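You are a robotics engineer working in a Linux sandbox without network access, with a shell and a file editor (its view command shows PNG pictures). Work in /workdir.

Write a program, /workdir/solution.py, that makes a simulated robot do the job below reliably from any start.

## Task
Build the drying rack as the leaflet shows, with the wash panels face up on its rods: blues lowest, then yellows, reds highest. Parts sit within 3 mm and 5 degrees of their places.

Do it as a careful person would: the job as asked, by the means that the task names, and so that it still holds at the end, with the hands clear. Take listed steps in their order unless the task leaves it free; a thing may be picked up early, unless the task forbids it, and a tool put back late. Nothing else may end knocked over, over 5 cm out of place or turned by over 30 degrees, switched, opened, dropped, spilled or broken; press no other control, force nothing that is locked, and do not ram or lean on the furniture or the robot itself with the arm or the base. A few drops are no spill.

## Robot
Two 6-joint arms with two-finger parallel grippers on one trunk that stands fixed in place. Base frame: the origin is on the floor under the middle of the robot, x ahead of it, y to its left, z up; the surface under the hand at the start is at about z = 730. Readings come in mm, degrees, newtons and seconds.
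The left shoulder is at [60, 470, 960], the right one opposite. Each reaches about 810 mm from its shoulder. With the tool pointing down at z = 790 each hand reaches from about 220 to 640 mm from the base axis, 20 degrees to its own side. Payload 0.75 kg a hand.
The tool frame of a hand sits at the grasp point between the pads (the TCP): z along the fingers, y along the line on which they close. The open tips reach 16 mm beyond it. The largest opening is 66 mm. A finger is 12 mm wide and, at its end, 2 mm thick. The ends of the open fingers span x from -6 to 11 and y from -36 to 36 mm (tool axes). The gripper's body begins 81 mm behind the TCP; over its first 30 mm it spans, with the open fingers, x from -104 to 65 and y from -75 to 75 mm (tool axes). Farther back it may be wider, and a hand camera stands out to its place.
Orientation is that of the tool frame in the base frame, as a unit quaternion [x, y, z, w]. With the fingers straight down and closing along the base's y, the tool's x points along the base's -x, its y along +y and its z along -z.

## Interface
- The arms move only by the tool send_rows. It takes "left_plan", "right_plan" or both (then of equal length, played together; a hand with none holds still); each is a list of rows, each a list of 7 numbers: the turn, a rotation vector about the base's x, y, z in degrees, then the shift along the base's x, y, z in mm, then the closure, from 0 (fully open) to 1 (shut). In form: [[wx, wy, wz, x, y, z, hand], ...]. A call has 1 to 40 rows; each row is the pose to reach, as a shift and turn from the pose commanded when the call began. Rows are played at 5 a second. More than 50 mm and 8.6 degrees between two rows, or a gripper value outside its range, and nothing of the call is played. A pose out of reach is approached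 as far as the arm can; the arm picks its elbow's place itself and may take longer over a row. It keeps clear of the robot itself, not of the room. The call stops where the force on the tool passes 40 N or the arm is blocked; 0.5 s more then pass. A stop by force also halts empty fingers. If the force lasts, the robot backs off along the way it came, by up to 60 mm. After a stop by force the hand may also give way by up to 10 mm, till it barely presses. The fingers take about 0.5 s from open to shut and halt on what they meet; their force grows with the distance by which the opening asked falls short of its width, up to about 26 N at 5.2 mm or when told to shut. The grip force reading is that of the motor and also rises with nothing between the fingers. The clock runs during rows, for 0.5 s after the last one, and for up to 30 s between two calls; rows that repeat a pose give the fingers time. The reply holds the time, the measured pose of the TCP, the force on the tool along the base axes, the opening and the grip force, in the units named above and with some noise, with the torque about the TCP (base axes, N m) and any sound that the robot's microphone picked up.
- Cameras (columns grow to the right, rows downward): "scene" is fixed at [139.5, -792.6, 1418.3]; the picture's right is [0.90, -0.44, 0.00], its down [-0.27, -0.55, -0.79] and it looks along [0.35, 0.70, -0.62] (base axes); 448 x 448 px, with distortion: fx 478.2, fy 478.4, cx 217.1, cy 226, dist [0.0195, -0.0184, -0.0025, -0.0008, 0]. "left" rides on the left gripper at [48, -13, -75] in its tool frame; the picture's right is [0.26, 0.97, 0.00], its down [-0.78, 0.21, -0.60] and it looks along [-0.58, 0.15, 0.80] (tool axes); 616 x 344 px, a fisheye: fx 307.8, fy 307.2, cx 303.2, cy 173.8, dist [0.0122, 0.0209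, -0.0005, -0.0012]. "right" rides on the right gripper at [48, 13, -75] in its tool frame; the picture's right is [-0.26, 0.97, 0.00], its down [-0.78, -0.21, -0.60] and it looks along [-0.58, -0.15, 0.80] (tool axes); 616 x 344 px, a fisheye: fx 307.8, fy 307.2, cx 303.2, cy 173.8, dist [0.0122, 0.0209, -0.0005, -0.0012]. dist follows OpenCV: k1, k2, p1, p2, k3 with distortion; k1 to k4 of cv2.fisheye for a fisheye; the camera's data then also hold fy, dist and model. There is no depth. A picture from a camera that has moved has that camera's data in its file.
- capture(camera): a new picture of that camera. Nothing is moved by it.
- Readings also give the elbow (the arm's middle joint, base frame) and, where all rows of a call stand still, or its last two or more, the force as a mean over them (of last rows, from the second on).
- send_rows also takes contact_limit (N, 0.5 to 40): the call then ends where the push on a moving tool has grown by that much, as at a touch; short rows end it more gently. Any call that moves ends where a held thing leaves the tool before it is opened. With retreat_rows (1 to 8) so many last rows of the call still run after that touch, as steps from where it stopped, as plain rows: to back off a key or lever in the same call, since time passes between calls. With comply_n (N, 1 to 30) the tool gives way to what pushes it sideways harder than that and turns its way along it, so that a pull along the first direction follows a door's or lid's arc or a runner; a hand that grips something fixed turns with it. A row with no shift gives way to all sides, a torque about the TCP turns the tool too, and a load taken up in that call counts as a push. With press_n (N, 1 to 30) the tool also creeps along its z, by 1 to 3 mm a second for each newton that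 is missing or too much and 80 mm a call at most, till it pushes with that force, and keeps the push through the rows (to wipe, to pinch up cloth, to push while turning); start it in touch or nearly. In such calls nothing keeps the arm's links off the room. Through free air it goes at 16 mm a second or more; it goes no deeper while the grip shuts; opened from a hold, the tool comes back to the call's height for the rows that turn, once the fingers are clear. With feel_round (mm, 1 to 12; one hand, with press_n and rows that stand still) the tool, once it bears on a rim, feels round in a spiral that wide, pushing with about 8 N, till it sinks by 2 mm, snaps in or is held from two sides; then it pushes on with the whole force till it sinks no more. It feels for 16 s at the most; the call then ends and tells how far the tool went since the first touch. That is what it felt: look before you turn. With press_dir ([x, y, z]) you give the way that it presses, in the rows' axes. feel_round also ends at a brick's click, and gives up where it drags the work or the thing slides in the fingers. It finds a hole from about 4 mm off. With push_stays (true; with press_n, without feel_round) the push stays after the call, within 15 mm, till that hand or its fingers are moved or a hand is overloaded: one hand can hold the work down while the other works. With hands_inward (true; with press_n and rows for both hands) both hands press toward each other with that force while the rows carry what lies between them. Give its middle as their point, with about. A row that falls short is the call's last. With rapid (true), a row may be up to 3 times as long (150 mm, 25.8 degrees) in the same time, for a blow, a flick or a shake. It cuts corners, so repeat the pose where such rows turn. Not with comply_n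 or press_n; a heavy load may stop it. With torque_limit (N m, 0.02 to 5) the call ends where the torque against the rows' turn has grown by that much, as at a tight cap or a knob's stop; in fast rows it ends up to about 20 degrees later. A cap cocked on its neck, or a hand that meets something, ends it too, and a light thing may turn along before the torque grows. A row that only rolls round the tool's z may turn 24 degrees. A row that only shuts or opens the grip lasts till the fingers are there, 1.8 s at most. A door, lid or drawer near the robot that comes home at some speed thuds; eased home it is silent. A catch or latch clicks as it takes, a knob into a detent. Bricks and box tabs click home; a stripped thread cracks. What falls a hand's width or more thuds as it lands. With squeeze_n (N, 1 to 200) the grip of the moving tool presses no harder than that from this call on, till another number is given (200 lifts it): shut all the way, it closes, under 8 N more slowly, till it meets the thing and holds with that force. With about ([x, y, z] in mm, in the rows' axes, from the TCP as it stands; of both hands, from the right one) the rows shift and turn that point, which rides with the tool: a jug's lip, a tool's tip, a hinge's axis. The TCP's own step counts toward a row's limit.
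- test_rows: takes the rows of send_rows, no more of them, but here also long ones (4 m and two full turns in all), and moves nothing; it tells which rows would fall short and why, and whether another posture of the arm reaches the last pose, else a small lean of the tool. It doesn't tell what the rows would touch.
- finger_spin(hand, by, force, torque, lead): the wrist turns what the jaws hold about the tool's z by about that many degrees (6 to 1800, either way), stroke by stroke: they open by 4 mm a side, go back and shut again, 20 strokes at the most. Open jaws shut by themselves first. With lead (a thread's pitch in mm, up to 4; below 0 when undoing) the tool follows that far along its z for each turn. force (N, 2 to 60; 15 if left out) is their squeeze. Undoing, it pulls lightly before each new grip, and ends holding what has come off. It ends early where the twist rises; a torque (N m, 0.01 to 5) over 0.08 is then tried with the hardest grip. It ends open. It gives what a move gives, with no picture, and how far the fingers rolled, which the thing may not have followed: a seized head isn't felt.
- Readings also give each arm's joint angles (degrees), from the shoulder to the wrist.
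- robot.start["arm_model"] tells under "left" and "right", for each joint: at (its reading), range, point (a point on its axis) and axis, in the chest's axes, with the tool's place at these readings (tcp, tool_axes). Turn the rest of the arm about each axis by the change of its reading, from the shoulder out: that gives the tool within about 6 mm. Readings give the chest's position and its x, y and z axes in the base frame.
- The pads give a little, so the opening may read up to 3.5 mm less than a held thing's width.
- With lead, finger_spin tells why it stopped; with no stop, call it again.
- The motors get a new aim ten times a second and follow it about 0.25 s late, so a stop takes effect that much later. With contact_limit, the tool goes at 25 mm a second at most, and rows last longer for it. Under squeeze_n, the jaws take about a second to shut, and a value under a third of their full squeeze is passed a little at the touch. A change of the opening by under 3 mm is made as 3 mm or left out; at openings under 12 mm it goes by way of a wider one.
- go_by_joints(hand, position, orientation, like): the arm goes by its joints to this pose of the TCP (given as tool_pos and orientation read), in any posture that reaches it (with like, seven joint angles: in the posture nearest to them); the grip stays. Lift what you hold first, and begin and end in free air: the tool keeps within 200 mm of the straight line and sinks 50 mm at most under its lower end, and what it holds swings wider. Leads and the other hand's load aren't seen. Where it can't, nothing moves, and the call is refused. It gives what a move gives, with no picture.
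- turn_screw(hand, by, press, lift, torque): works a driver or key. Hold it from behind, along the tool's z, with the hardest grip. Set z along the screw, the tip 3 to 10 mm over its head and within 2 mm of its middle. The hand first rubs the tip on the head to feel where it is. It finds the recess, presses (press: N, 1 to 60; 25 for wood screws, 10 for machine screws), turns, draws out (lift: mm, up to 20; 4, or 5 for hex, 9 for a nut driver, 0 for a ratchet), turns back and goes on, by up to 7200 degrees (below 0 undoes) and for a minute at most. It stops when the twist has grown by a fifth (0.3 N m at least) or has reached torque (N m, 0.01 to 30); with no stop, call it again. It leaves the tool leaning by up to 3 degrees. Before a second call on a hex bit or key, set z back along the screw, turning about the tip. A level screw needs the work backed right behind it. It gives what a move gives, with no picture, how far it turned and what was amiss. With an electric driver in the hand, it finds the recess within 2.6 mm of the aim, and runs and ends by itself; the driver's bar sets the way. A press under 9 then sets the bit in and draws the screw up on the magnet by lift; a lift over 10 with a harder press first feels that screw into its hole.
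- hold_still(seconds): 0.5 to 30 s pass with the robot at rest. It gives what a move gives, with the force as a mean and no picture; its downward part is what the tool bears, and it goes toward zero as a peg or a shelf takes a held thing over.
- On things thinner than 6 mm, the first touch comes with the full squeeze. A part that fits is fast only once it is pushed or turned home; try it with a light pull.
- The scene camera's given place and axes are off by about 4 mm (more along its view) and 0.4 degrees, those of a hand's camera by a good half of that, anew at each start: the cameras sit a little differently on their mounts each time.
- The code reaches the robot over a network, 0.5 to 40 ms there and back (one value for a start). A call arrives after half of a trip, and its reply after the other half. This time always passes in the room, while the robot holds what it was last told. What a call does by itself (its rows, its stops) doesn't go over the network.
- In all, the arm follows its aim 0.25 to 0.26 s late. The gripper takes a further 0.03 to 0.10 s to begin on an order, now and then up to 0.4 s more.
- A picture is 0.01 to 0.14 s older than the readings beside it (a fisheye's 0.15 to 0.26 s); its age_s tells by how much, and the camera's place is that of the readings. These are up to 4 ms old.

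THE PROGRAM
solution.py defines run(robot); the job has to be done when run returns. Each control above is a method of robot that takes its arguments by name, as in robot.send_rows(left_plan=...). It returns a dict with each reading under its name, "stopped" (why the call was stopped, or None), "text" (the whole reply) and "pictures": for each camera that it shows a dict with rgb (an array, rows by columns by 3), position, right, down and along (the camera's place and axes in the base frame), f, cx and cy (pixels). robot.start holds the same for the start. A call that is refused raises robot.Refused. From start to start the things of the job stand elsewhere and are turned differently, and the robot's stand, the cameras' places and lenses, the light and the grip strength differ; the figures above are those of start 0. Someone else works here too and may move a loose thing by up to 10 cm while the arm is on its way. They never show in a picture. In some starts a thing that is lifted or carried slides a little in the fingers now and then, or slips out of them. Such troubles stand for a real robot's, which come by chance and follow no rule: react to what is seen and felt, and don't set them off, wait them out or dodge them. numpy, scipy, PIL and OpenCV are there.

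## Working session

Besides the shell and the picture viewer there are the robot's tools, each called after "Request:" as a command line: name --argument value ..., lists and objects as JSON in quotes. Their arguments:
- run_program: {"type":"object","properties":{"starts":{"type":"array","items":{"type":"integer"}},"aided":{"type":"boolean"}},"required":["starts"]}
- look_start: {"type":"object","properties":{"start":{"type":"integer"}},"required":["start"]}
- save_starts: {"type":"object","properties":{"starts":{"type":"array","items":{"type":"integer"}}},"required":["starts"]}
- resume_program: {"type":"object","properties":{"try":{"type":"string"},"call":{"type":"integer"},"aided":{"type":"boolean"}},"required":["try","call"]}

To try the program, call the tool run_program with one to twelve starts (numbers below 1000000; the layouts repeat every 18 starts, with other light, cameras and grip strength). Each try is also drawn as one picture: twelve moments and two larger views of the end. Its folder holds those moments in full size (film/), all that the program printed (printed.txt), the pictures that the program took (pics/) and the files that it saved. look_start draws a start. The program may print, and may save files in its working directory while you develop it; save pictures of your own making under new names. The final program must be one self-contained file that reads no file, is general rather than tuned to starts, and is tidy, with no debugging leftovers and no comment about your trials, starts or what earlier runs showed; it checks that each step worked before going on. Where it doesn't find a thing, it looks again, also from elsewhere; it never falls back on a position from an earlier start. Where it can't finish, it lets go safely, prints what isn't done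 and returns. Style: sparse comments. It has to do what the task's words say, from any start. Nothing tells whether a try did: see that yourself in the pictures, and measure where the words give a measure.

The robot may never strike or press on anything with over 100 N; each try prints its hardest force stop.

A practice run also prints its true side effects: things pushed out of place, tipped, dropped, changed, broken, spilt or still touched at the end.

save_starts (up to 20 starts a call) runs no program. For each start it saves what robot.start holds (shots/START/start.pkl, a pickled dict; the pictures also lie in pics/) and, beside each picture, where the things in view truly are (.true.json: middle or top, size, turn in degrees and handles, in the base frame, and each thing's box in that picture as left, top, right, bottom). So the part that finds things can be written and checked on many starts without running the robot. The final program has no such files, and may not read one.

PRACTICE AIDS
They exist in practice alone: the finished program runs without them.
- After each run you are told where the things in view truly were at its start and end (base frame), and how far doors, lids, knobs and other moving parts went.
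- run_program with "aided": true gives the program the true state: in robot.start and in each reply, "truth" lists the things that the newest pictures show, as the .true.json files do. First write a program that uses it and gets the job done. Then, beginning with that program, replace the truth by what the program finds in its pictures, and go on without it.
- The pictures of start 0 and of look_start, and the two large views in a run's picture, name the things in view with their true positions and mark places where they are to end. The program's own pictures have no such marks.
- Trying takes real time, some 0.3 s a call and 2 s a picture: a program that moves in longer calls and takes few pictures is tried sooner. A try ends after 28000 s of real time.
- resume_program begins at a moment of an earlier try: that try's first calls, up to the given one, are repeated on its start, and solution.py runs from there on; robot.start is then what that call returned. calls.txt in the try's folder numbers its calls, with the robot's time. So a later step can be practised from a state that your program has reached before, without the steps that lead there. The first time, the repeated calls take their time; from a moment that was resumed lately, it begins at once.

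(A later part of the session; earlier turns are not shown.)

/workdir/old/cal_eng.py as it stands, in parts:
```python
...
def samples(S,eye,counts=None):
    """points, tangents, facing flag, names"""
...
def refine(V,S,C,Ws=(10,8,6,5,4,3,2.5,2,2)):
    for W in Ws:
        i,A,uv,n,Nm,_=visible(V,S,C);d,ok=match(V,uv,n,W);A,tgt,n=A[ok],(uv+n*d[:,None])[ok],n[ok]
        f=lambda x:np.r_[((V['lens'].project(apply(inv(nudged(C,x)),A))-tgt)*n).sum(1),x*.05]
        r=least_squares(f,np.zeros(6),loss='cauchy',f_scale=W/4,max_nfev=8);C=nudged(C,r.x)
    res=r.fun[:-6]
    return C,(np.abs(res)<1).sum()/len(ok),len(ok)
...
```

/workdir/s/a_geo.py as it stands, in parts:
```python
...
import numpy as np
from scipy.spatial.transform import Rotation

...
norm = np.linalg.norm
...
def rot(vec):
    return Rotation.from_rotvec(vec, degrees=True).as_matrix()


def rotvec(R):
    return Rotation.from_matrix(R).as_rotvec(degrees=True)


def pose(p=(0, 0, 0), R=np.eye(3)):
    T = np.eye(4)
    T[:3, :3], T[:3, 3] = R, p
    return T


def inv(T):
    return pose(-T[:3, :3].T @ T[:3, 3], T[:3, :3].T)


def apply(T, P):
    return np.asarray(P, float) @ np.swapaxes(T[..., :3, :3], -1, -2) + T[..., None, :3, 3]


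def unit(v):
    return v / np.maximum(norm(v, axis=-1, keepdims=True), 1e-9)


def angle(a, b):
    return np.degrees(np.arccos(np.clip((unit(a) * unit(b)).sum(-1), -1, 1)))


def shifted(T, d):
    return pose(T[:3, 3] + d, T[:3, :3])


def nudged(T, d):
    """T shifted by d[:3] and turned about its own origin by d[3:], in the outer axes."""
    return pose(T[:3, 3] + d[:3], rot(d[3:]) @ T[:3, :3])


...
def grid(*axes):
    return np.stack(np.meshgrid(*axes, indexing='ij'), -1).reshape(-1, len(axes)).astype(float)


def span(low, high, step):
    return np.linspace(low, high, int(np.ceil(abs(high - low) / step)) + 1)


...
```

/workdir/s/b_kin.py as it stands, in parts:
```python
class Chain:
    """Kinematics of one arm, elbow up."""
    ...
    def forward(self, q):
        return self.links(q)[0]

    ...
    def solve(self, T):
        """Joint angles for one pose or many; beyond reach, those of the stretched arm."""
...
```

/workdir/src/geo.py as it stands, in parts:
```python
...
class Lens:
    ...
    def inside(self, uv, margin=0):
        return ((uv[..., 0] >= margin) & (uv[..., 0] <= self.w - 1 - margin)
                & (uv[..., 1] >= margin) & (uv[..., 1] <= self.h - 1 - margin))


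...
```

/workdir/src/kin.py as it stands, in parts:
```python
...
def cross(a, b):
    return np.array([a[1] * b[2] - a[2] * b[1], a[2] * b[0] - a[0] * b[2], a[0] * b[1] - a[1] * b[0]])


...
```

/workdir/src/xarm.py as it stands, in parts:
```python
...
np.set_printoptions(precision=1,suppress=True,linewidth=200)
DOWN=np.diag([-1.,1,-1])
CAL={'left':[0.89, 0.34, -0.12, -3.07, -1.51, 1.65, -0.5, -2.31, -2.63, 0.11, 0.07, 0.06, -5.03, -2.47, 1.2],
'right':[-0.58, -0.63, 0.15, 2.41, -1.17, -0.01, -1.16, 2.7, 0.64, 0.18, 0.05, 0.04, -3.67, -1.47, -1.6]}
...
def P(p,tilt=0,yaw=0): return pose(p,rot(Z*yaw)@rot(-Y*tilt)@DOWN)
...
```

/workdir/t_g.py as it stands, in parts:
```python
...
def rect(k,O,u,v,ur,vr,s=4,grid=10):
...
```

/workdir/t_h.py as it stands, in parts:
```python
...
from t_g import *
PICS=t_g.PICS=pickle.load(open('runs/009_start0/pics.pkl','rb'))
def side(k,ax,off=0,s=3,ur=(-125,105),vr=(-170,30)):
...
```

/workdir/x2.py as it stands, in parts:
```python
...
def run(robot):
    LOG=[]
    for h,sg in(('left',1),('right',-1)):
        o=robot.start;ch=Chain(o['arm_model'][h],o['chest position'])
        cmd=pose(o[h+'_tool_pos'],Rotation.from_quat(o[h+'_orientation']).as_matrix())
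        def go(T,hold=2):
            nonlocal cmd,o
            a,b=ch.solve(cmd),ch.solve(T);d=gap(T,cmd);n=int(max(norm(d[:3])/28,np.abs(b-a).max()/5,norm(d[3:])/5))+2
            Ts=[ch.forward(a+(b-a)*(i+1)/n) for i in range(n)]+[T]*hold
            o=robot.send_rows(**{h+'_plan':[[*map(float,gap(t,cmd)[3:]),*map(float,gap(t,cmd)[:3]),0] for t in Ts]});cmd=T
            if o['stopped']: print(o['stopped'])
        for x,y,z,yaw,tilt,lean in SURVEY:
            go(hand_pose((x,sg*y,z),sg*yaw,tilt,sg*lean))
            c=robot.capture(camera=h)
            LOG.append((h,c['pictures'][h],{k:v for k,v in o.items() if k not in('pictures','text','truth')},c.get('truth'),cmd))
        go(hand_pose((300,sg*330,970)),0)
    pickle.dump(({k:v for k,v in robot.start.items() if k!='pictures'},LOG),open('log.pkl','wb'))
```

View /workdir/v/a.png

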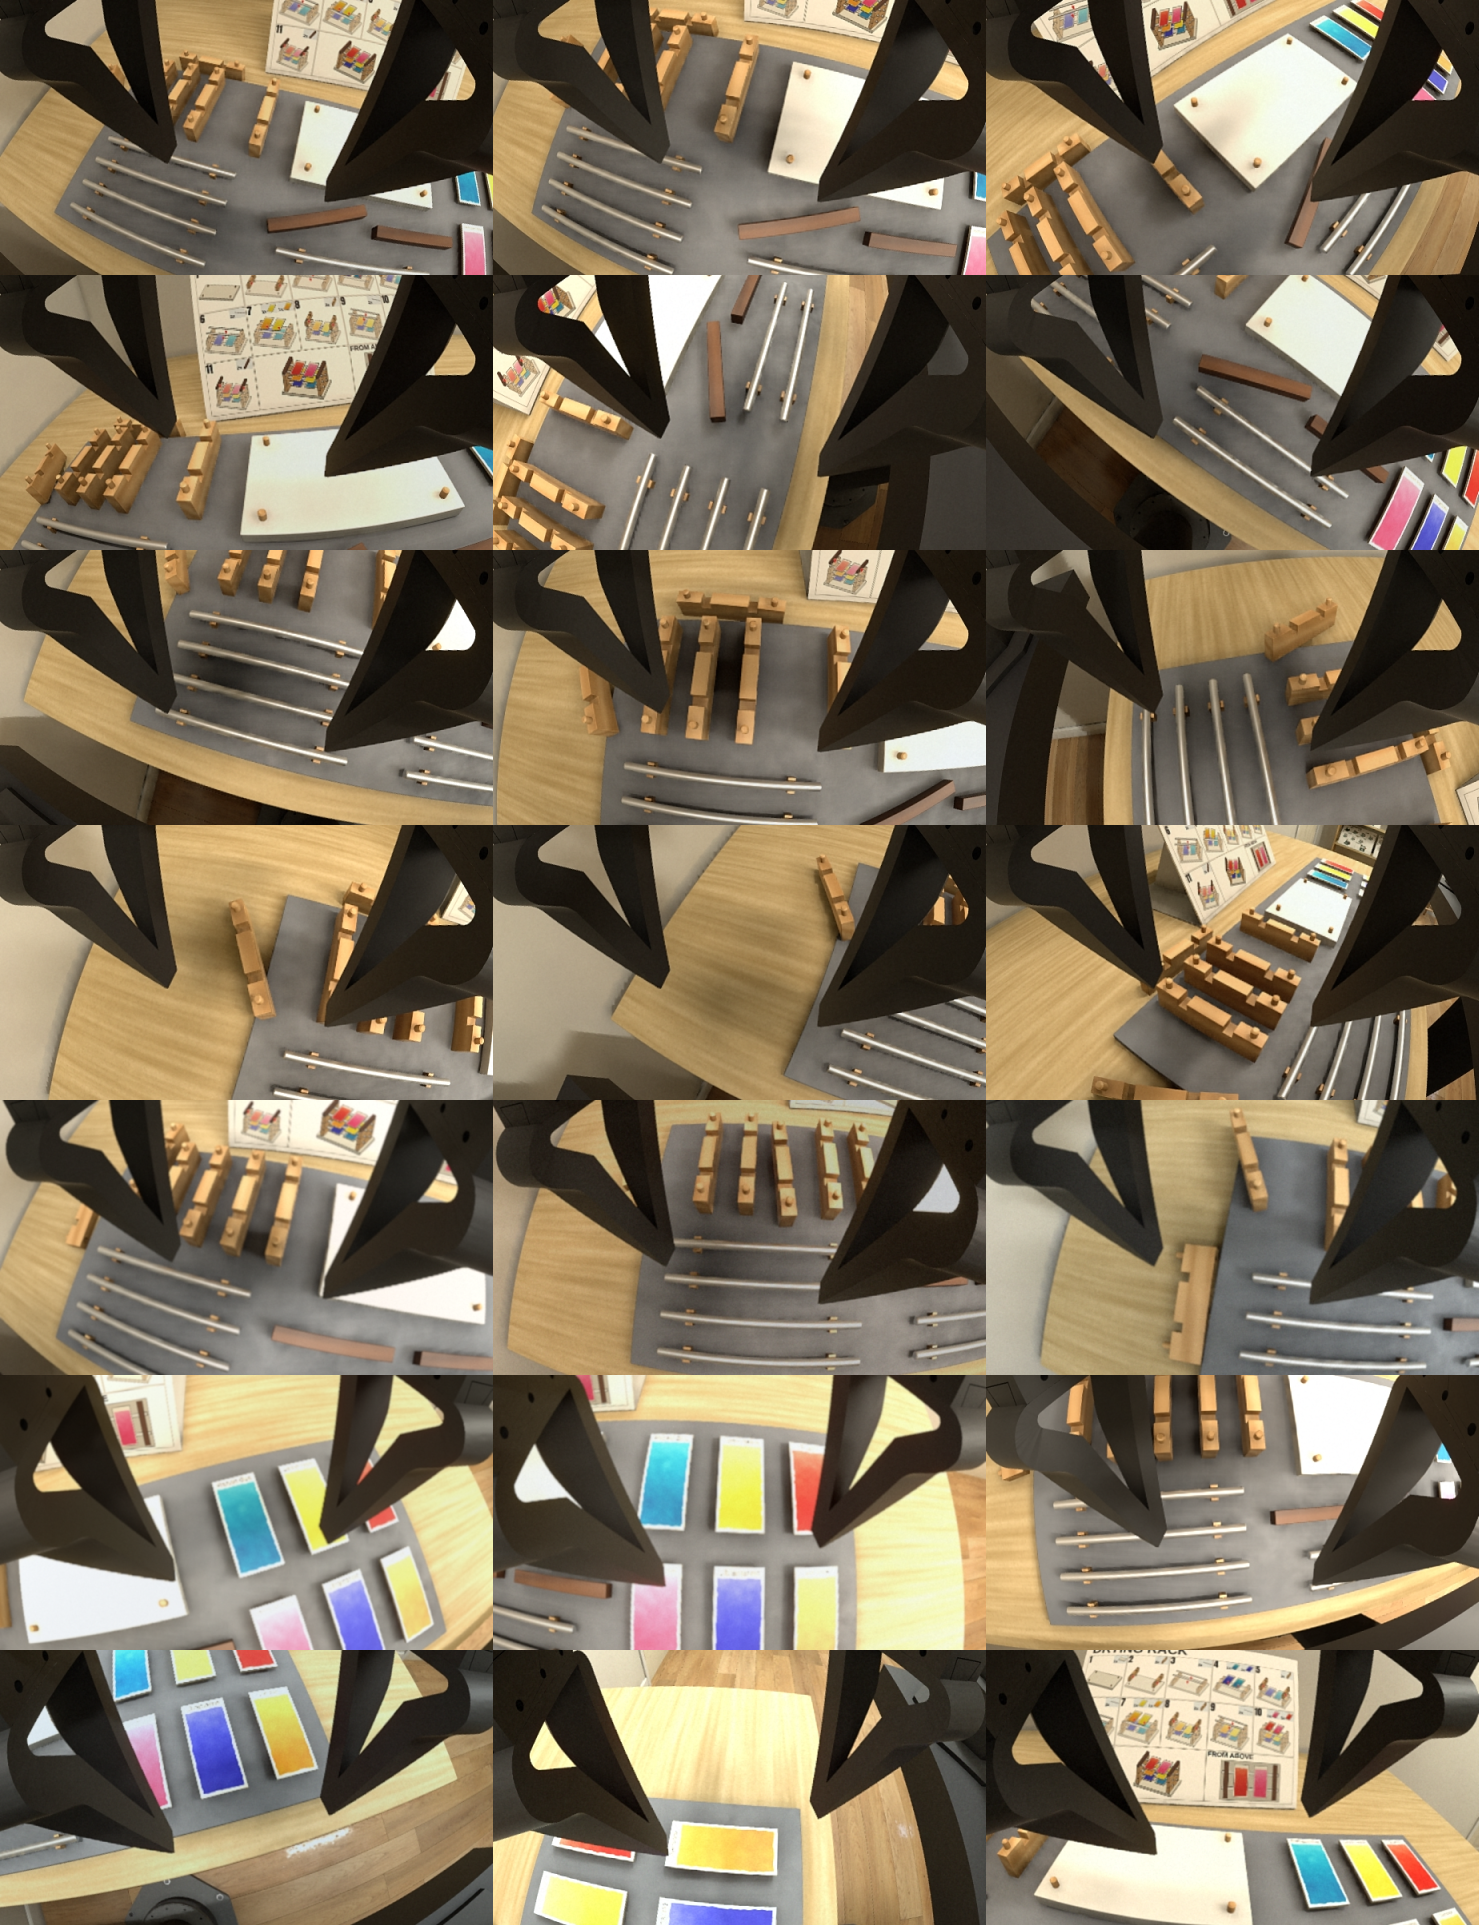

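```bash
cd /workdir && export OMP_NUM_THREADS=1
cat > s/c_shapes.py <<'E'
# ---------------------------------------------------------------- shapes: long along x, origin at the bottom

class Shape:
    """Boxes for hiding and collisions; edge samples (point, tangent, two face normals) for the pictures."""

    def __init__(self, name, boxes, edges, rounds=(), pegs=(), step=4.0, tone=0):
        self.name, self.tone, self.rounds = name, tone, list(rounds) + list(pegs)
        self.body = np.array(boxes, float)
        self.boxes = np.array(list(boxes) + [(p - [r, r, 0], q + [r, r, 1.5]) for p, q, r in pegs], float)
        self.low, self.high = self.body[:, 0].min(0), self.body[:, 1].max(0)
        self.middle, self.radius = (self.low + self.high) / 2, norm(self.high - self.low) / 2 + 6
        self.step = step
        self.samples = np.array([(point, unit(q - p), n1, n2) for p, q, n1, n2 in edges
                                 for point in along(p, q, step)])
        self.skin = np.vstack([box_points(*box, max(step, 6)) for box in self.boxes])

    def outline(self, eye):
        """Points, tangents and outward directions (zero at creases) of the edges that face the eye."""
        point, tangent, n1, n2 = self.samples.transpose(1, 0, 2)
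        front1, front2 = ((eye - point) * n1).sum(1) > 0, ((eye - point) * n2).sum(1) > 0
        found = [np.stack([point, tangent, (n1 + n2) * (front1 != front2)[:, None]], 1)[front1 | front2]]
        for p, q, r in self.rounds:
            axis = unit(q - p)
            view = eye - p - axis * ((eye - p) @ axis)
            sine = min(r / (norm(view) + 1e-6), 0.99)
            points = along(p, q, self.step)
            for side in (-1, 1):
                out = unit(view) * sine + side * np.cross(axis, unit(view)) * np.sqrt(1 - sine ** 2)
                found.append(np.stack(np.broadcast_arrays(points + r * out, axis, out), 1))
        return np.vstack(found).transpose(1, 0, 2)


def along(p, q, step):
    n = max(1, round(norm(q - p) / step))
    return p + (q - p) * ((np.arange(n) + 0.8) / (n + 0.6))[:, None]


def box_points(low, high, step):
    points = grid(*[span(a, b, step) for a, b in zip(low, high)])
    return points[((points == low) | (points == high)).any(1)]


def prism_edges(profile, half):
    """Edges of an anticlockwise x-z profile drawn out along y."""
    corners = np.insert(np.array(profile, float), 1, 0, axis=1)
    ends = np.roll(corners, -1, 0)
    normals = unit(np.cross(Y, ends - corners))
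    edges = [(p + side * half * Y, q + side * half * Y, n, side * Y)
             for p, q, n in zip(corners, ends, normals) for side in (-1, 1)]
    return edges + [(p - half * Y, p + half * Y, n, m) for p, n, m in zip(corners, normals, np.roll(normals, 1, 0))]


def block_edges(x, y, z):
    return prism_edges([(-x, 0), (x, 0), (x, z), (-x, z)], y)


def ring_edges(centre, axis, radius, count):
    spoke = unit(np.cross(axis, Y))
    corners = [centre + radius * rot(axis * a) @ spoke for a in np.linspace(0, 360, count + 1)]
    return [(p, q, axis, unit(p + q - 2 * centre)) for p, q in zip(corners, corners[1:])]


def block(name, x, y, z, marks=(), **more):
    return Shape(name, [((-x, -y, 0), (x, y, z))], block_edges(x, y, z) + list(marks), **more)


def peg(x, y, z):
    return np.array([x, y, z]), np.array([x, y, z + PEG_HEIGHT - 1.5]), 4.0


def side_shape():
    top, floor, inner, outer = SIDE_HEIGHT, SIDE_HEIGHT - 11, NOTCH_X - 5.5, NOTCH_X + 5.5
    right = [(65, 0), (65, top), (outer, top), (outer, floor), (inner, floor), (inner, top)]
    boxes = [((-65, -8, 0), (65, 8, floor))]
    boxes += [((a, -8, floor - 1), (b, 8, top)) for a, b in ((-65, -outer), (-inner, inner), (outer, 65))]
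    return Shape('side', boxes, prism_edges(right + [(-x, z) for x, z in right[::-1]], 8),
                 pegs=[peg(x, 0, top) for x in (-PEG_X, PEG_X)])


def rod_shape():
    ends = [np.array([x, 0, 5.0]) for x in (-106, 106)]
    rims = ring_edges(ends[0], -X, 4.7, 10) + ring_edges(ends[1], X, 4.7, 10)
    return Shape('rod', [((-106, -4.3, 0.7), (106, 4.3, 9.3))], rims, rounds=[(*ends, 5.0)])


def panel_shape():
    paint = np.array([(-55, -23, 4), (46, -23, 4), (46, 23, 4), (-55, 23, 4)], float)
    return block('panel', 58, 26, 4, [(p, q, Z, Z) for p, q in zip(paint, np.roll(paint, -1, 0))])


MAT_HEIGHT, BASE_HEIGHT, SIDE_HEIGHT, CAP_HEIGHT, PEG_HEIGHT = 12.0, 18.0, 36.0, 18.0, 10.0
PEG_X, NOTCH_X, STACK_Y, PANEL_Y = 52.0, 28.0, 90.0, 36.0
MAT = block('mat', 164, 429, MAT_HEIGHT, step=10, tone=-1)
BASE = block('base', 70, 110, BASE_HEIGHT, step=5, tone=1,
             pegs=[peg(x, y, BASE_HEIGHT) for x in (-PEG_X, PEG_X) for y in (-STACK_Y, STACK_Y)])
SIDE, ROD, PANEL, CAP = side_shape(), rod_shape(), panel_shape(), block('cap', 65, 8, CAP_HEIGHT)

# Cross-sections of a finger: z, x from, x to, and y from, y to beyond half the opening.
FINGER = np.array([(16.5, -2.5, 8.5, 0, 2), (-30, -19, 19, 3, 22.5), (-45, -25, 24, 4, 27.5),
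                   (-58, -29, 30, 4.5, 30.5), (-76, -29, 29, 4.5, 32)])


def finger_points(opening, step, grow=0.0):
    """Points round each cross-section: finger, section, point, xyz."""
    z = span(FINGER[0, 0], FINGER[-1, 0], step)
    x0, x1, y0, y1 = [np.interp(-z, -FINGER[:, 0], FINGER[:, k])[:, None] + grow * (-1) ** k for k in range(1, 5)]
    u, v = np.array([p for p in grid(span(0, 1, 0.2), span(0, 1, 0.34)) if 0 in p or 1 in p]).T
    points = np.stack(np.broadcast_arrays(x0 + u * (x1 - x0), opening / 2 + y0 + v * (y1 - y0), z[:, None] + grow), -1)
    return np.stack([points, points * [1, -1, 1]])


E
cat > s/d_view.py <<'E'
# ---------------------------------------------------------------- pictures

class Thing:
    """Something on the table or in a hand, whose pose the pictures refine."""

    def __init__(self, shape, T, doubt):
        self.shape, self.local, self.doubt = shape, T, np.array(doubt, float)
        self.offset = np.zeros(6)
        self.holder = self.colour = None
        self.since = 0

    @property
    def T(self):
        return self.holder.tool() @ self.local if self.holder else self.local

    def nudge(self, d):
        self.local = nudged(self.local, d)


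class View:
    """One picture of a hand camera, with the arm's posture."""

    def __init__(self, arm, picture, number):
        self.arm, self.q, self.number = arm, arm.q, number
        self.f, self.c = np.array([picture['f'], picture['fy']]), np.array([picture['cx'], picture['cy']])
        self.dist = picture['dist']
        axes = rot(rotvec(np.stack([picture['right'], picture['down'], picture['along']], 1)))
        self.mount = inv(arm.chain.forward(self.q)) @ pose(picture['position'], axes)
        self.slack, self.offset, self.doubt = np.zeros(6), np.zeros(6), np.repeat([0.4, 0.12], 3)
        image = cv2.GaussianBlur(picture['rgb'].astype(np.float32), (0, 0), 0.8)
        self.image = (image * 256).astype(np.uint16)
        self.size = np.array(image.shape[1::-1])
        self.clear = np.ones(image.shape[:2], np.uint8)
        lens = inv(self.mount @ arm.mount_error())
        for finger in finger_points(arm.opening, 3, grow=1.2):
            for piece in np.concatenate([finger[1:], finger[:-1]], 1):
                seen = apply(lens, piece)
                if seen[:, 2].max() > 0:
                    cv2.fillConvexPoly(self.clear, cv2.convexHull(self.project(seen).astype(np.int32)), 0)
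        self.lines = line_map(image) * self.clear[..., None].astype(np.int8)

    def nudge(self, d):
        self.slack = self.slack + d

    def tool(self):
        return nudged(self.arm.calibrated(self.q), self.slack)

    def camera(self):
        return self.tool() @ self.mount @ self.arm.mount_error()

    def project(self, P):
        r = np.hypot(P[..., 0], P[..., 1]) + 1e-9
        a = np.arctan2(r, P[..., 2])
        b, k = np.minimum(a * a, 2.5), self.dist
        return P[..., :2] * (a * (1 + b * (k[0] + b * (k[1] + b * (k[2] + b * k[3])))) / r)[..., None] * self.f + self.c

    def pixel(self, uv):
        u = np.clip(uv + 0.5, 0, self.size - 1).astype(np.intp)
        return u[..., 1], u[..., 0]

    def shows(self, uv):
        return ((uv > 2) & (uv < self.size - 3)).all(-1) & (self.clear[self.pixel(uv)] > 0)

    def sample(self, uv):
        uv = uv.astype(np.float32)
        return cv2.remap(self.image, uv, None, cv2.INTER_LINEAR, borderMode=cv2.BORDER_REPLICATE).astype(np.float32) / 256

    def evidence(self, uv, normal):
        """From -1 to 1: how well lines in the picture agree with edges at these pixels."""
        lines = self.lines[self.pixel(uv)]
        return (lines[..., 0] * (normal[:, 0] ** 2 - normal[:, 1] ** 2) + lines[..., 1] * 2 * normal.prod(1)) / 127

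    def match(self, uv, normal, reach, tone=0):
        """Distance along each normal to the likeliest edge (NaN for none); tone asks for a light or dark inside."""
        step = max(0.5, reach / 10)
        s = np.arange(-reach - 2 * step, reach + 2.01 * step, step)
        line = uv[:, None] + normal[:, None] * s[:, None]
        profile = sum(self.sample(line + k * normal[:, None, ::-1] * [1, -1]) for k in (-1.5, 0, 1.5)) / 3
        change = profile[:, 2:] - profile[:, :-2]
        slope = np.maximum(-tone * change.sum(2), 0) if tone else norm(change, axis=2)
        before, here, after = slope[:, :-2], slope[:, 1:-1], slope[:, 2:]
        peak = (here >= before) & (here > after) & (here > 2 + 0.02 * profile[:, 2:-2].max(2))
        peak &= self.shows(line[:, 2:-2])
        score = peak * here ** (1.0 if tone else 0.5) * np.exp(-(s[2:-2] / reach) ** 2)
        best = np.arange(len(uv)), score.argmax(1)
        bend = np.minimum(before[best] - 2 * here[best] + after[best], -1e-6)
        distance = s[2:-2][best[1]] + step * (before[best] - after[best]) / (2 * bend)
        return np.where(score[best] > 0, distance, np.nan)


def line_map(image):
    """Thin lines with their doubled direction, about equally strong whatever their contrast."""
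    gx, gy = cv2.Sobel(image, cv2.CV_32F, 1, 0), cv2.Sobel(image, cv2.CV_32F, 0, 1)
    lines = np.dstack([(gx * gx - gy * gy).sum(2), 2 * (gx * gy).sum(2)]) / 64
    power = norm(lines, axis=2)
    floor = (1.5 + 0.015 * image.max(2)) ** 2
    ridge = np.clip(power / (cv2.dilate(power, np.ones((3, 3))) + 1e-6), 0, 1) ** 2
    lines = cv2.GaussianBlur(lines * (ridge / (power + floor))[..., None], (0, 0), 1.0)
    return np.clip(lines * 200, -127, 127).astype(np.int8)


class Edges:
    """The edges of a thing that a view should show."""

    def __init__(self, view, thing, others, rim_only=False):
        self.view, self.thing = view, thing
        camera, T = view.camera(), placed(thing, view)
        eye, lens = camera[:3, 3], inv(camera)
        point, tangent, out = thing.shape.outline(apply(inv(T), eye)[0])
        point, tangent, out = apply(T, point), tangent @ T[:3, :3].T, out @ T[:3, :3].T
        keep = view.shows(view.project(apply(lens, point))) & (out.any(1) | (not rim_only))
        keep[keep] = ~hidden(view, eye, point[keep], {thing, *others})
        self.point, seen = point[keep], apply(lens, point[keep])
        self.uv = view.project(seen)
        self.flow = np.stack([view.project(seen + 0.1 * axis) - self.uv for axis in camera[:3, :3]], 2) * 10
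        self.normal = unit(np.einsum('nij,nj->ni', self.flow, tangent[keep]))[:, ::-1] * [1, -1]
        self.pull = np.einsum('ni,nij->nj', self.normal, self.flow)
        sign = np.where((self.pull * out[keep]).sum(1) < 0, -1, 1)[:, None]
        self.normal, self.pull = self.normal * sign, self.pull * sign

    def __len__(self):
        return len(self.point)

    def jacobian(self, origin):
        """Pixels along the normals for a nudge of the thing about the origin."""
        return np.c_[self.pull, np.radians(np.cross(self.point - origin, self.pull))]


def placed(thing, view):
    return view.tool() @ thing.local if thing.holder is view.arm else thing.T


def hidden(view, eye, points, things):
    covered = np.zeros(len(points), bool)
    rays = points - eye
    length = (rays * rays).sum(1)
    for thing in things:
        if thing.since > view.number:
            continue
        T = placed(thing, view)
        middle = T[:3, :3] @ thing.shape.middle + T[:3, 3] - eye
        share = np.clip(rays @ middle / length, 0, 1)
        near = np.flatnonzero(norm(rays * share[:, None] - middle, axis=1) < thing.shape.radius)
        if len(near):
            inset = np.array([1, -1])[:, None] * (0.2 if thing.shape is not MAT else 1.5)
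            cuts = (thing.shape.body + inset - (eye - T[:3, 3]) @ T[:3, :3]) / (rays[near] @ T[:3, :3] + 1e-9)[:, None, None]
            enter, leave = cuts.min(2).max(2), cuts.max(2).min(2)
            covered[near] |= ((enter < leave) & (enter < 1) & (leave > 0)).any(1)
    return covered


def in_sight(view, thing):
    camera = view.camera()
    middle = apply(inv(camera) @ placed(thing, view), thing.shape.middle)[0]
    distance = norm(middle)
    return (thing.since <= view.number and distance < 330 + thing.shape.radius
            and (distance < thing.shape.radius or angle(middle, Z) < 66 + np.degrees(np.arcsin(thing.shape.radius / distance))))


def adjust(unknowns, prior, pairs, others, reaches):
    """Fits the unknowns (arms, views, things) to the edges of the (view, thing) pairs; returns their information."""
    ends = np.cumsum([len(u.offset) for u in unknowns])
    slot = {u: np.arange(end - len(u.offset), end) for u, end in zip(unknowns, ends)}
    for reach in reaches:
        information, push = prior.copy(), -prior @ np.concatenate([u.offset for u in unknowns])
        for view, thing in pairs:
            tone = thing.shape.tone * (reach > 6)
            edges = Edges(view, thing, others, rim_only=bool(tone))
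            if len(edges) < 6:
                continue
            distance = view.match(edges.uv, edges.normal, reach, tone)
            good, scale = np.isfinite(distance), max(0.6, reach / 4)
            weight = 1 / (scale ** 2 + distance[good] ** 2) / (1 + good.sum() / 30)
            blocks = [(slot[u], J[good]) for u, J in sensitivities(edges) if u in slot]
            index, J = np.concatenate([b[0] for b in blocks]), np.hstack([b[1] for b in blocks])
            information[np.ix_(index, index)] += (J.T * weight) @ J
            push[index] += (J.T * weight) @ distance[good]
        step = np.linalg.solve(information, push)
        for u in unknowns:
            u.nudge(step[slot[u]])
            u.offset = u.offset + step[slot[u]]
    return information


def sensitivities(edges):
    view, thing, arm = edges.view, edges.thing, edges.view.arm
    tool, camera = view.tool(), view.camera()
    own = edges.jacobian(placed(thing, view)[:3, 3])
    mount = -edges.jacobian(camera[:3, 3]) @ np.kron(np.eye(2), camera[:3, :3])
    if thing.holder:
        return [(thing, own @ np.kron(np.eye(2), tool[:3, :3])), (arm, np.c_[np.zeros((len(edges), 9)), mount])]
    hand = -edges.jacobian(tool[:3, 3])
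    joints = hand @ arm.chain.jacobian(view.q + arm.error[:6], tool[:3, 3] - arm.error[6:9])
    return [(thing, own), (view, hand), (arm, np.c_[joints, hand[:, :3], mount])]


def vague(unknowns):
    return np.diag(np.concatenate([u.doubt for u in unknowns]) ** -2.0)


E
cat > off.py <<'E'
# offline harness
import pickle,glob,time,sys,os
for f in sorted(glob.glob('s/[a-e]_*.py')): exec(compile(open(f).read(),f,'exec'))
np.set_printoptions(precision=1,suppress=True,linewidth=220)
RUNS=[0,19,38,61,80,100,120,140,161]
class FakeArm:
    def __init__(s,st,h):
        s.name=h;s.chain=Chain(st['arm_model'][h],st['chest position']);s.error=np.zeros(15);s.offset=np.zeros(15)
        s.doubt=np.array([1,1,1,2.5,2.5,2.5,4,4,2,2,2,2,.25,.25,.25])
    def nudge(s,d): s.error=s.error+d
    def calibrated(s,q): return shifted(s.chain.forward(q+s.error[:6]),s.error[6:9])
    def mount_error(s): return pose(s.error[9:12],rot(s.error[12:]))
    def note(s,o):
        s.q=s.chain.solve(pose(o[s.name+'_tool_pos'],Rotation.from_quat(o[s.name+'_orientation']).as_matrix()));s.opening=o[s.name+'_opening']
def load(r,run='010'):
    st,LOG=pickle.load(open(f'runs/{run}_start{r}/log.pkl','rb'));arms={h:FakeArm(st,h) for h in('left','right')};views=[];truth={}
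    for k,(h,pic,o,tr,cmd) in enumerate(LOG):
        arms[h].note(o);views.append(View(arms[h],pic,k))
        for t in tr: truth[(t['name'],tuple(np.round(np.array(t['centre'])/3)))]=t
    return list(arms.values()),views,list(truth.values())
def draw(view,things,scale=2,mask=False):
    im=cv2.resize((255*(view.image[:,:,::-1]/65280.)**.8).astype(np.uint8),None,fx=scale,fy=scale,interpolation=cv2.INTER_CUBIC)
    if mask:
        cs,_=cv2.findContours(view.clear,cv2.RETR_LIST,cv2.CHAIN_APPROX_NONE);cv2.drawContours(im,[((c+.5)*scale).astype(np.int32) for c in cs],-1,(255,0,255),1)
    for t in things:
        if not in_sight(view,t): continue
        e=Edges(view,t,things)
        if not len(e): continue
        d=view.match(e.uv,e.normal,2)
        for u,ok in zip((e.uv+.5)*scale-.5,np.abs(d)<1): cv2.circle(im,(int(round(u[0]*16)),int(round(u[1]*16))),16,(0,255,0) if ok else (0,0,255),-1,cv2.LINE_AA,4)
    return im[::-1,::-1]
def tile(ims,cols,out='v/a.png'):
    ims=list(ims)+[ims[0]*0]*(-len(ims)%cols);cv2.imwrite(out,np.vstack([np.hstack(ims[i:i+cols]) for i in range(0,len(ims),cols)]))
E
cat > t1.py <<'E'
exec(open('off.py').read())
PICS=pickle.load(open('runs/009_start0/pics.pkl','rb'));st=pickle.load(open('shots/0/start.pkl','rb'))
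exec([l for l in open('old/xarm.py').read().split('OUT=')[0].split('DOWN=np.diag([-1.,1,-1])')][1])
ims=[]
for k in(18,19,21,23,24,26):
    p=PICS[k];a=FakeArm(st,p['h']);a.opening=p['open'];a.error[9:]=CAL[p['h']][6:12]
    sg=1 if p['h']=='left' else -1
    M=pose((48,-13*sg,-75),rot(rotvec(np.array([[.26*sg,.97,0],[-.78,.21*sg,-.6],[-.58,.15*sg,.8]]).T)))
    pic=p['pic'];C=pose(pic['position'],rot(rotvec(np.stack([pic['right'],pic['down'],pic['along']],1))))
    a.q=a.chain.solve(C@inv(M));t=time.time();v=View(a,pic,0);print(time.time()-t,a.opening);ims.append(draw(v,[],1,True))
ims+= [np.repeat(np.clip(norm(v.lines.astype(float),axis=2)*2,0,255).astype(np.uint8)[::-1,::-1,None],3,2) for v in(load(0)[1][7],load(80)[1][19])]
tile(ims,2)
E
python3 t1.py
```

```text
0.02835679054260254 66.0
0.02693629264831543 52.1
0.0264890193939209 15.8
0.02559804916381836 66.0
0.024583816528320312 52.1
0.024453401565551758 15.8
```

View /workdir/v/a.png

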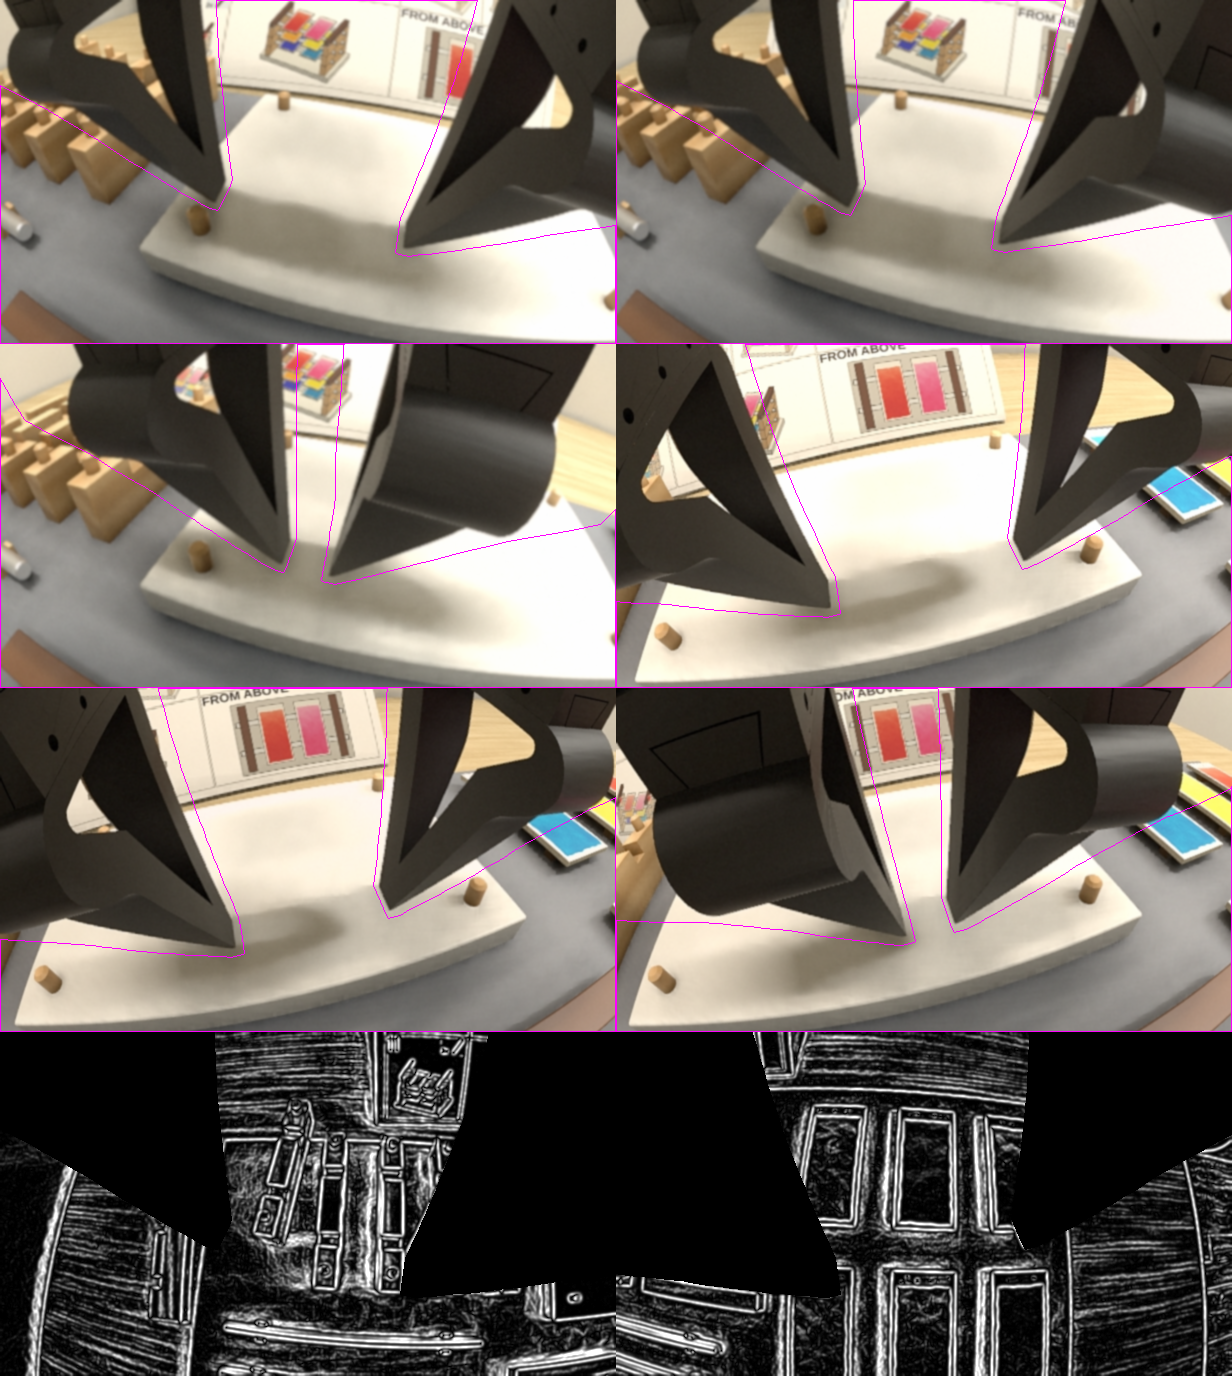

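```bash
cd /workdir && export OMP_NUM_THREADS=1 && python3 - <<'E'
import re
s=open('s/d_view.py').read()
a=s.index('def line_map');b=s.index('class Edges')
s=s[:a]+'''def gradients(image):
    """The strength of the colour change, and its doubled direction as a complex number."""
    gx, gy = cv2.Sobel(image, cv2.CV_32F, 1, 0), cv2.Sobel(image, cv2.CV_32F, 0, 1)
    doubled = ((gx + 1j * gy) ** 2).sum(2)
    return np.sqrt(np.abs(doubled)) / (30 + image.max(2)), doubled / (np.abs(doubled) + 1e-6)


def line_map(image, width=2.0, floor=0.08):
    """Thin lines with their doubled direction, about equally strong whatever their contrast."""
    strength, direction = gradients(image)
    ridge = np.maximum(strength - cv2.GaussianBlur(strength, (0, 0), width), 0)
    lines = direction * ridge ** 2 / (ridge ** 2 + floor ** 2)
    return cv2.GaussianBlur(np.dstack([lines.real, lines.imag]), (0, 0), 0.8)


'''+s[b:]
s=s.replace("self.lines = line_map(image) * self.clear[..., None].astype(np.int8)","self.lines = (line_map(image) * self.clear[..., None] * 127).astype(np.int8)")
s=s.replace("grow=1.2):","grow=arm.blur):")
open('s/d_view.py','w').write(s)
s=open('off.py').read().replace("s.name=h;","s.name=h;s.blur=3;");open('off.py','w').write(s)
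s=open('s/a_geo.py').read().replace("from scipy.spatial","from scipy import fft\nfrom scipy.spatial");open('s/a_geo.py','w').write(s)
E
cat > s/e_find.py <<'E'
# ---------------------------------------------------------------- finding things

AREA = np.array([(150.0, -640.0), (860.0, 720.0)])
LYING = rot(X * 90)
# How a top looks from above: weight of its edges, then brightness + j saturation inside and around it.
LOOKS = {'base': (0.2, 1 - 2j, -1 - 2j), 'mat': (1, -1j, 1j), 'panel': (1, 0.5j, 0), 'side': (1, 0.3 + 0.3j, -0.3),
         'cap': (1, -0.3 + 0.6j, 0), 'rod': (1, 0.6 - 0.6j, -0.6)}


def top_view(views, height, cell):
    """Lines and colours of all views, laid over each other on one level."""
    xs, ys = (np.arange(low, high, cell) for low, high in AREA.T)
    total = np.zeros((3, len(xs), len(ys)), np.complex64)
    for view in views:
        camera = view.camera()
        drop = camera[2, 3] - height
        i, j = (slice(*np.searchsorted(axis, at + drop * np.array([-1.6, 1.6]))) for axis, at in zip((xs, ys), camera[:2, 3]))
        points = np.stack(np.broadcast_arrays(xs[i, None], ys[j], height), -1)
        if min(points.shape) < 3:
            continue
        seen = apply(inv(camera), points)
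        uv = view.project(seen)
        weight = cv2.erode(view.shows(uv).astype(np.float32), None) * drop ** 2 * 4e4 / (seen * seen).sum(-1) ** 2
        patch = view.sample(uv)
        lines, bright = line_map(patch, 1.5, 0.15), patch.max(2) + 1
        colour = bright / 255 - 0.5 + 1j * (0.7 - patch.min(2) / bright)
        total[:, i, j] += weight * np.stack([1j * lines[..., 1] - lines[..., 0], colour, np.ones_like(colour)])
    return total[:2] / (total[2].real + 0.08)


def pattern(shape, R, top, cell):
    """Points and weights of the top of a shape that rests turned by R."""
    point, tangent, out = (a @ R.T for a in shape.outline(R.T @ (Z * 1e5 + [1, 1, 0])))
    keep = (np.abs(point[:, 2] - top) < 1) & (np.abs(tangent[:, 2]) < 0.1)
    point, tangent, out = point[keep, :2], tangent[keep] @ [1, 1j, 0], unit(out[keep, :2])
    rim = out.any(1)
    edge, inner, outer = LOOKS[shape.name]
    inset = {'base': 20, 'panel': 8}.get(shape.name, 2 * cell)
    bands = np.vstack([point[rim] - inset * out[rim], point[rim] + inset * out[rim]])
    return ((point @ [1, 1j], -edge * tangent ** 2 / len(point)),
            (bands @ [1, 1j], np.repeat([inner, outer], rim.sum()) / rim.sum()))


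def proposals(shape, R, floor, views, count, cell=2.0):
    """The likeliest level poses of a shape turned by R and resting at that height, best first."""
    heights = (shape.body.reshape(-1, 3) if shape is not ROD else np.array([[0, 0, 0], [0, 0, 5.0]])) @ R[2]
    maps = top_view(views, floor + np.ptp(heights), cell)
    size = [fft.next_fast_len(n + 30) for n in maps.shape[1:]]
    spectra, patterns = fft.fft2(maps, size), pattern(shape, R, heights.max(), cell)
    best, best_yaw = np.full(size, -9, np.float32), np.zeros(size, np.float32)
    whole = 180 if np.allclose(R[2], Z) and shape is not PANEL else 360
    for yaw in np.arange(0, whole, min(3, 100 * cell / shape.radius)):
        turn, kernels = np.exp(1j * np.radians(yaw)), np.zeros_like(spectra)
        for kernel, (points, weights), factor in zip(kernels, patterns, (turn ** 2, 1)):
            cells = np.round(points * turn / cell)
            np.add.at(kernel, (cells.real.astype(int) % size[0], cells.imag.astype(int) % size[1]), weights * factor)
        score = fft.ifft2((spectra * fft.fft2(kernels).conj()).sum(0)).real
        best_yaw[score > best] = yaw
        best = np.maximum(best, score)
    peaks = np.argwhere(best == cv2.dilate(best, np.ones((9, 9))))
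    peaks = peaks[np.argsort(-best[tuple(peaks.T)])[:count]]
    return [(best[i, j], pose((*AREA[0] + [i * cell, j * cell], floor - heights.min()), rot(Z * best_yaw[i, j]) @ R))
            for i, j in peaks]


E
cat > t2.py <<'E'
exec(open('off.py').read())
for r in map(int,sys.argv[1:]) if sys.argv[1:] else RUNS:
    t=time.time();arms,views,truth=load(r)
    x0=round((min(t['centre'][0] for t in truth if t['name']=='rack rod')-300)/50)*50;y0=max(t['centre'][1] for t in truth if t['name']=='rack rod')-240
    P=proposals(BASE,np.eye(3),742,views,3,5)
    print(r,[(round(float(s),2),(T[:2,3]-[505+x0,y0-45]).round(),round(rotvec(T[:3,:3])[2])) for s,T in P])
    base=Thing(BASE,P[0][1],[30,30,.3,.1,.1,10])
    U=arms+[base];adjust(U,vague(U),[(v,base) for v in views if in_sight(v,base)],[],(45,35,25,18,12,8,6,4,3,2))
    print('   base',base.T[:3,3]-[505+x0,y0-45,742],rotvec(base.T[:3,:3]),arms[0].error[:12],arms[1].error[:12])
    P=proposals(MAT,np.eye(3),730,views,2,5)
    print('   mat',[(round(float(s),2),(T[:2,3]-[439+x0,y0-45]).round(),round(rotvec(T[:3,:3])[2])) for s,T in P],time.time()-t)
    mat=Thing(MAT,P[0][1],[30,30,.1,.02,.02,5])
    U=arms+[base,mat];adjust(U,vague(U),[(v,t) for v in views for t in(base,mat) if in_sight(v,t)],[base],(12,8,5,3,2))
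    print('   base',base.T[:3,3]-[505+x0,y0-45,742],rotvec(base.T[:3,:3]),arms[0].error[:12],arms[1].error[:12],time.time()-t)
    pickle.dump(([a.error for a in arms],base.T,mat.T),open(f'v/boot{r}.pkl','wb'))
tile([draw(views[k],[base,mat],1) for k in(0,2,4,7,12,14,16,19,20)],3)
E
python3 t2.py
```

```text
0 [(1.14, array([-15.,  -5.]), 3), (1.02, array([-45.,  -5.]), 3), (0.96, array([-60.,  35.]), 90)]
   base [11.1 -6.3  0.1] [-0.   0.  -0.3] [-0.6  1.8 -1.7  2.4 -2.7 -0.1 -1.9  4.  -2.1 -1.2 -2.   0.1] [-1.  -0.4 -0.2  2.1 -1.2  0.2  1.4 -4.  -1.4 -0.7  2.5 -1.1]
   mat [(0.67, array([11., -5.]), 179), (0.49, array([11., 75.]), 179)] 1.3626670837402344
   base [ 7.8 -3.7 -0.6] [-0.1  0.  -0.1] [-0.8  0.5  0.3  2.8 -3.1 -0.8 -1.9  0.2 -2.8  1.7  0.9 -4.6] [-0.9 -0.3  0.   2.1 -1.  -0.1  1.5 -0.3 -1.1 -2.   2.2  0.2] 1.62322998046875
19 [(0.94, array([-10.,   5.]), 177), (0.81, array([-50.,  15.]), 177), (0.78, array([ 30., -45.]), 78)]
   base [ 7.6 -5.7  0. ] [  0.1  -0.1 178.7] [-1.2 -0.3 -0.4 -0.7 -0.8  0.3 -0.3  2.1 -0.6  3.8 -1.6 -1.1] [ 1.1 -0.3  1.2 -2.2 -1.1  0.2 -0.  -1.9 -1.5 -0.3  1.5 -1.1]
   mat [(0.56, array([-4.,  0.]), 179), (0.38, array([-4., 85.]), 0)] 1.3321666717529297
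   base [ 9.7 -6.3 -0.3] [  0.2   0.  179.6] [-0.1 -0.2 -0.2 -1.4 -1.3  1.2 -0.2 -1.2 -0.5  0.5 -0.1 -0.1] [ 0.2 -0.1  0.3 -2.2  0.5 -1.5 -0.3  1.5  0.8  1.1  0.5 -0.3] 1.5850648880004883
38 [(1.24, array([-15.,  -5.]), 0), (1.09, array([-45.,  -5.]), 0), (1.01, array([-65.,  50.]), 78)]
   base [13.5 -1.9  0. ] [-0.  0. -0.] [-0.7  0.1  0.4  2.7 -2.  -2.2 -2.1 -1.8  0.3  0.7 -1.3 -0.4] [-1.2  1.4 -0.8 -1.3  0.7 -1.   1.6  1.7 -0.7  0.2  2.4  0.4]
   mat [(0.62, array([6., 5.]), 0), (0.5, array([ 6., 85.]), 0)] 1.3216667175292969
   base [ 4.2 -2.3 -0.5] [-0.   0.  -0.2] [-1.   0.4  0.   2.1 -0.6 -1.4 -1.1 -1.5  2.2 -0.1 -1.6  1.5] [-0.   0.8 -0.5 -2.   2.   0.5  0.9  1.6 -1.2  1.   2.3 -5.3] 1.5858254432678223
61 [(1.16, array([-10., -10.]), 0), (0.88, array([-10.,  55.]), 0), (0.87, array([-55., -50.]), 90)]
   base [10.5  4.4  0.1] [ 0.  -0.1  0.3] [ 1.1 -0.8  0.8 -0.6 -0.4  1.6  0.5 -0.6 -2.8 -0.5  1.7  5.4] [-0.5 -0.7  0.5  0.1 -2.4  1.6 -0.9  0.4 -1.1  0.3 -2.3  3.6]
   mat [(0.61, array([11.,  5.]), 0), (0.5, array([11., 85.]), 0)] 1.3080782890319824
   base [ 2.1  1.3 -0.6] [ 0.  -0.1  0.2] [ 0.8 -0.2 -0.1 -1.5  0.8  1.3  0.6  0.6 -1.3  0.2  1.1  4.8] [-0.2 -0.4  0.1  0.7 -0.9  2.3 -0.7 -0.7 -1.2  0.7 -0.5 -0.4] 1.5672061443328857
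80 [(1.01, array([-15.,  -5.]), 0), (0.85, array([-85., -55.]), 99), (0.79, array([-75.,  50.]), 90)]
   base [  0.8 -12.1   0.1] [ 0.   0.1 -1.6] [-2.2  0.1  0.   2.6 -3.1 -0.7 -1.3  3.4 -2.8 -1.2 -0.6 -6.3] [ 1.   0.1 -1.8 -2.3  3.4 -0.6  1.1 -3.3 -0.8 -3.  -3.9 -2.2]
   mat [(0.48, array([-4., -5.]), 179), (0.36, array([-4., 70.]), 178)] 1.2771518230438232
   base [ 4.7 -7.1  0.5] [ 0.1 -0.1 -1.1] [-1.4  0.5 -0.2  2.6 -2.2 -0.6 -0.9 -2.2  0.1  1.4  1.3 -4.1] [ 0.7  0.9 -1.8 -2.8  3.3 -1.6  0.5  2.2  1.6  1.  -1.6 -1.4] 1.5378093719482422
100 [(1.14, array([-15.,  -5.]), 177), (0.93, array([-60., -60.]), 99), (0.89, array([-10.,  50.]), 0)]
   base [10.2 -1.7  0.1] [   0.1    0.1 -180. ] [ 0.2 -0.1 -0.5 -0.4 -1.4 -3.  -0.9  4.2 -4.3  0.2  2.5 -0.2] [-0.9  0.9 -0.9  0.1 -0.5 -3.5  0.5 -4.3  0.6 -1.1 -0.1 -1.1]
   mat [(0.71, array([11.,  0.]), 0), (0.6, array([11., 80.]), 0)] 1.2832980155944824
   base [ 4.2  0.  -0.6] [  0.  -0. 180.] [ 0.3  0.1 -0.8 -0.8 -0.1 -2.7 -0.5  2.2 -3.6  0.8  2.1 -0.2] [-0.7  0.4 -0.4  0.9 -0.1 -3.3  0.3 -2.4  1.4 -0.1 -0.4  1.6] 1.5361621379852295
120 [(1.12, array([-5.,  5.]), 0), (1.0, array([-50.,   5.]), 0), (0.97, array([-85., -50.]), 102)]
   base [13.1 -6.5  0.1] [ 0.  -0.  -0.4] [ 0.1  0.9 -0.5  0.3 -3.2  0.2 -2.1  0.  -3.5  1.5  2.9  1.5] [-1.9  0.3  0.2  1.3  0.8  0.2  1.8  0.2 -0.6  1.9  0.1  0.6]
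   mat [(0.64, array([ 6., -5.]), 179), (0.5, array([ 6., 80.]), 179)] 1.2556884288787842
   base [ 7.6 -5.6 -0.1] [ 0.  -0.  -0.7] [-0.8  0.5  0.   0.9 -2.7 -0.7 -1.9 -0.9 -1.   3.6  1.2 -1.9] [-1.   0.3  0.2  1.1  1.4  1.4  1.8  1.   3.8  0.1 -1.4  0.1] 1.5125155448913574
140 [(1.03, array([-10.,   0.]), 6), (0.93, array([-70., -50.]), 96), (0.86, array([-85.,  45.]), 81)]
   base [12.4 14.  -0. ] [-0.1  0.1  3.2] [-0.4  0.2 -0.3  2.9  1.8 -1.7 -1.7  2.8  0.2 -0.3  1.4  0.8] [-1.3  0.3  0.1  1.2 -2.4  1.6  1.3 -3.1  0.2  0.6  2.1 -2.3]
   mat [(0.54, array([11., 15.]), 2), (0.43, array([ 6., 85.]), 2)] 1.2818849086761475
   base [ 9.9 13.  -0.5] [0.  0.2 1.9] [-0.4  0.2 -0.2  3.5  1.8 -0.3 -0.8  4.  -1.1  0.2  0.8  2. ] [-0.3  0.2 -0.5  1.4 -1.1  3.8  0.6 -4.2 -1.9  0.2  0.6 -0.8] 1.5436084270477295
161 [(0.92, array([-5.,  0.]), 174), (0.76, array([-70., -50.]), 102), (0.71, array([-55.,  55.]), 75)]
   base [3.8 3.6 0.1] [  -0.2    0.  -179.7] [ 1.1 -0.9  2.4 -2.2 -1.   0.6  2.2  2.7 -1.  -0.9  0.9 -0.5] [ 1.1 -0.4  0.1 -2.3 -1.9  1.3 -2.3 -2.8 -2.7  1.5  1.2  3. ]
   mat [(0.68, array([1., 0.]), 0), (0.52, array([ 1., 90.]), 0)] 1.2939391136169434
   base [ 0.1  1.1 -0.5] [   0.     0.  -179.7] [ 1.1 -0.3  0.5 -2.4  1.   0.1  2.3 -1.1 -1.4  0.4 -2.  -0.2] [ 1.2  0.2 -0.  -2.5 -1.5  1.7 -2.3  1.1  0.5 -1.9  0.9 -1.8] 1.5543699264526367
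```

```bash
cd /workdir && export OMP_NUM_THREADS=1 && python3 t2.py 0 >/dev/null && cat > t_h2.py <<'E'
from t_g import *
a=rect(9,(435,-45,0),-Y,-Z,(-20,125),(-785,-725),6,5)
b=rect(7,(435,-45,0),-Y,-Z,(-20,125),(-785,-725),6,5)
c=rect(10,(505,-155,0),X,-Z,(-80,65),(-785,-725),6,5)
d=rect(6,(453,-135,0),-Y,-Z,(-72,73),(-785,-725),6,5)
e=rect(9,(320,-151,0),X,-Z,(-50,95),(-785,-725),6,5)
f=rect(11,(364,-304,0),X,-Z,(-72,73),(-785,-725),6,5)
cv2.imwrite('v/b.png',np.vstack([np.hstack([a,c]),np.hstack([d,e]),np.hstack([f,b])]))
E
python3 t_h2.py
```

```text
(no output)
```

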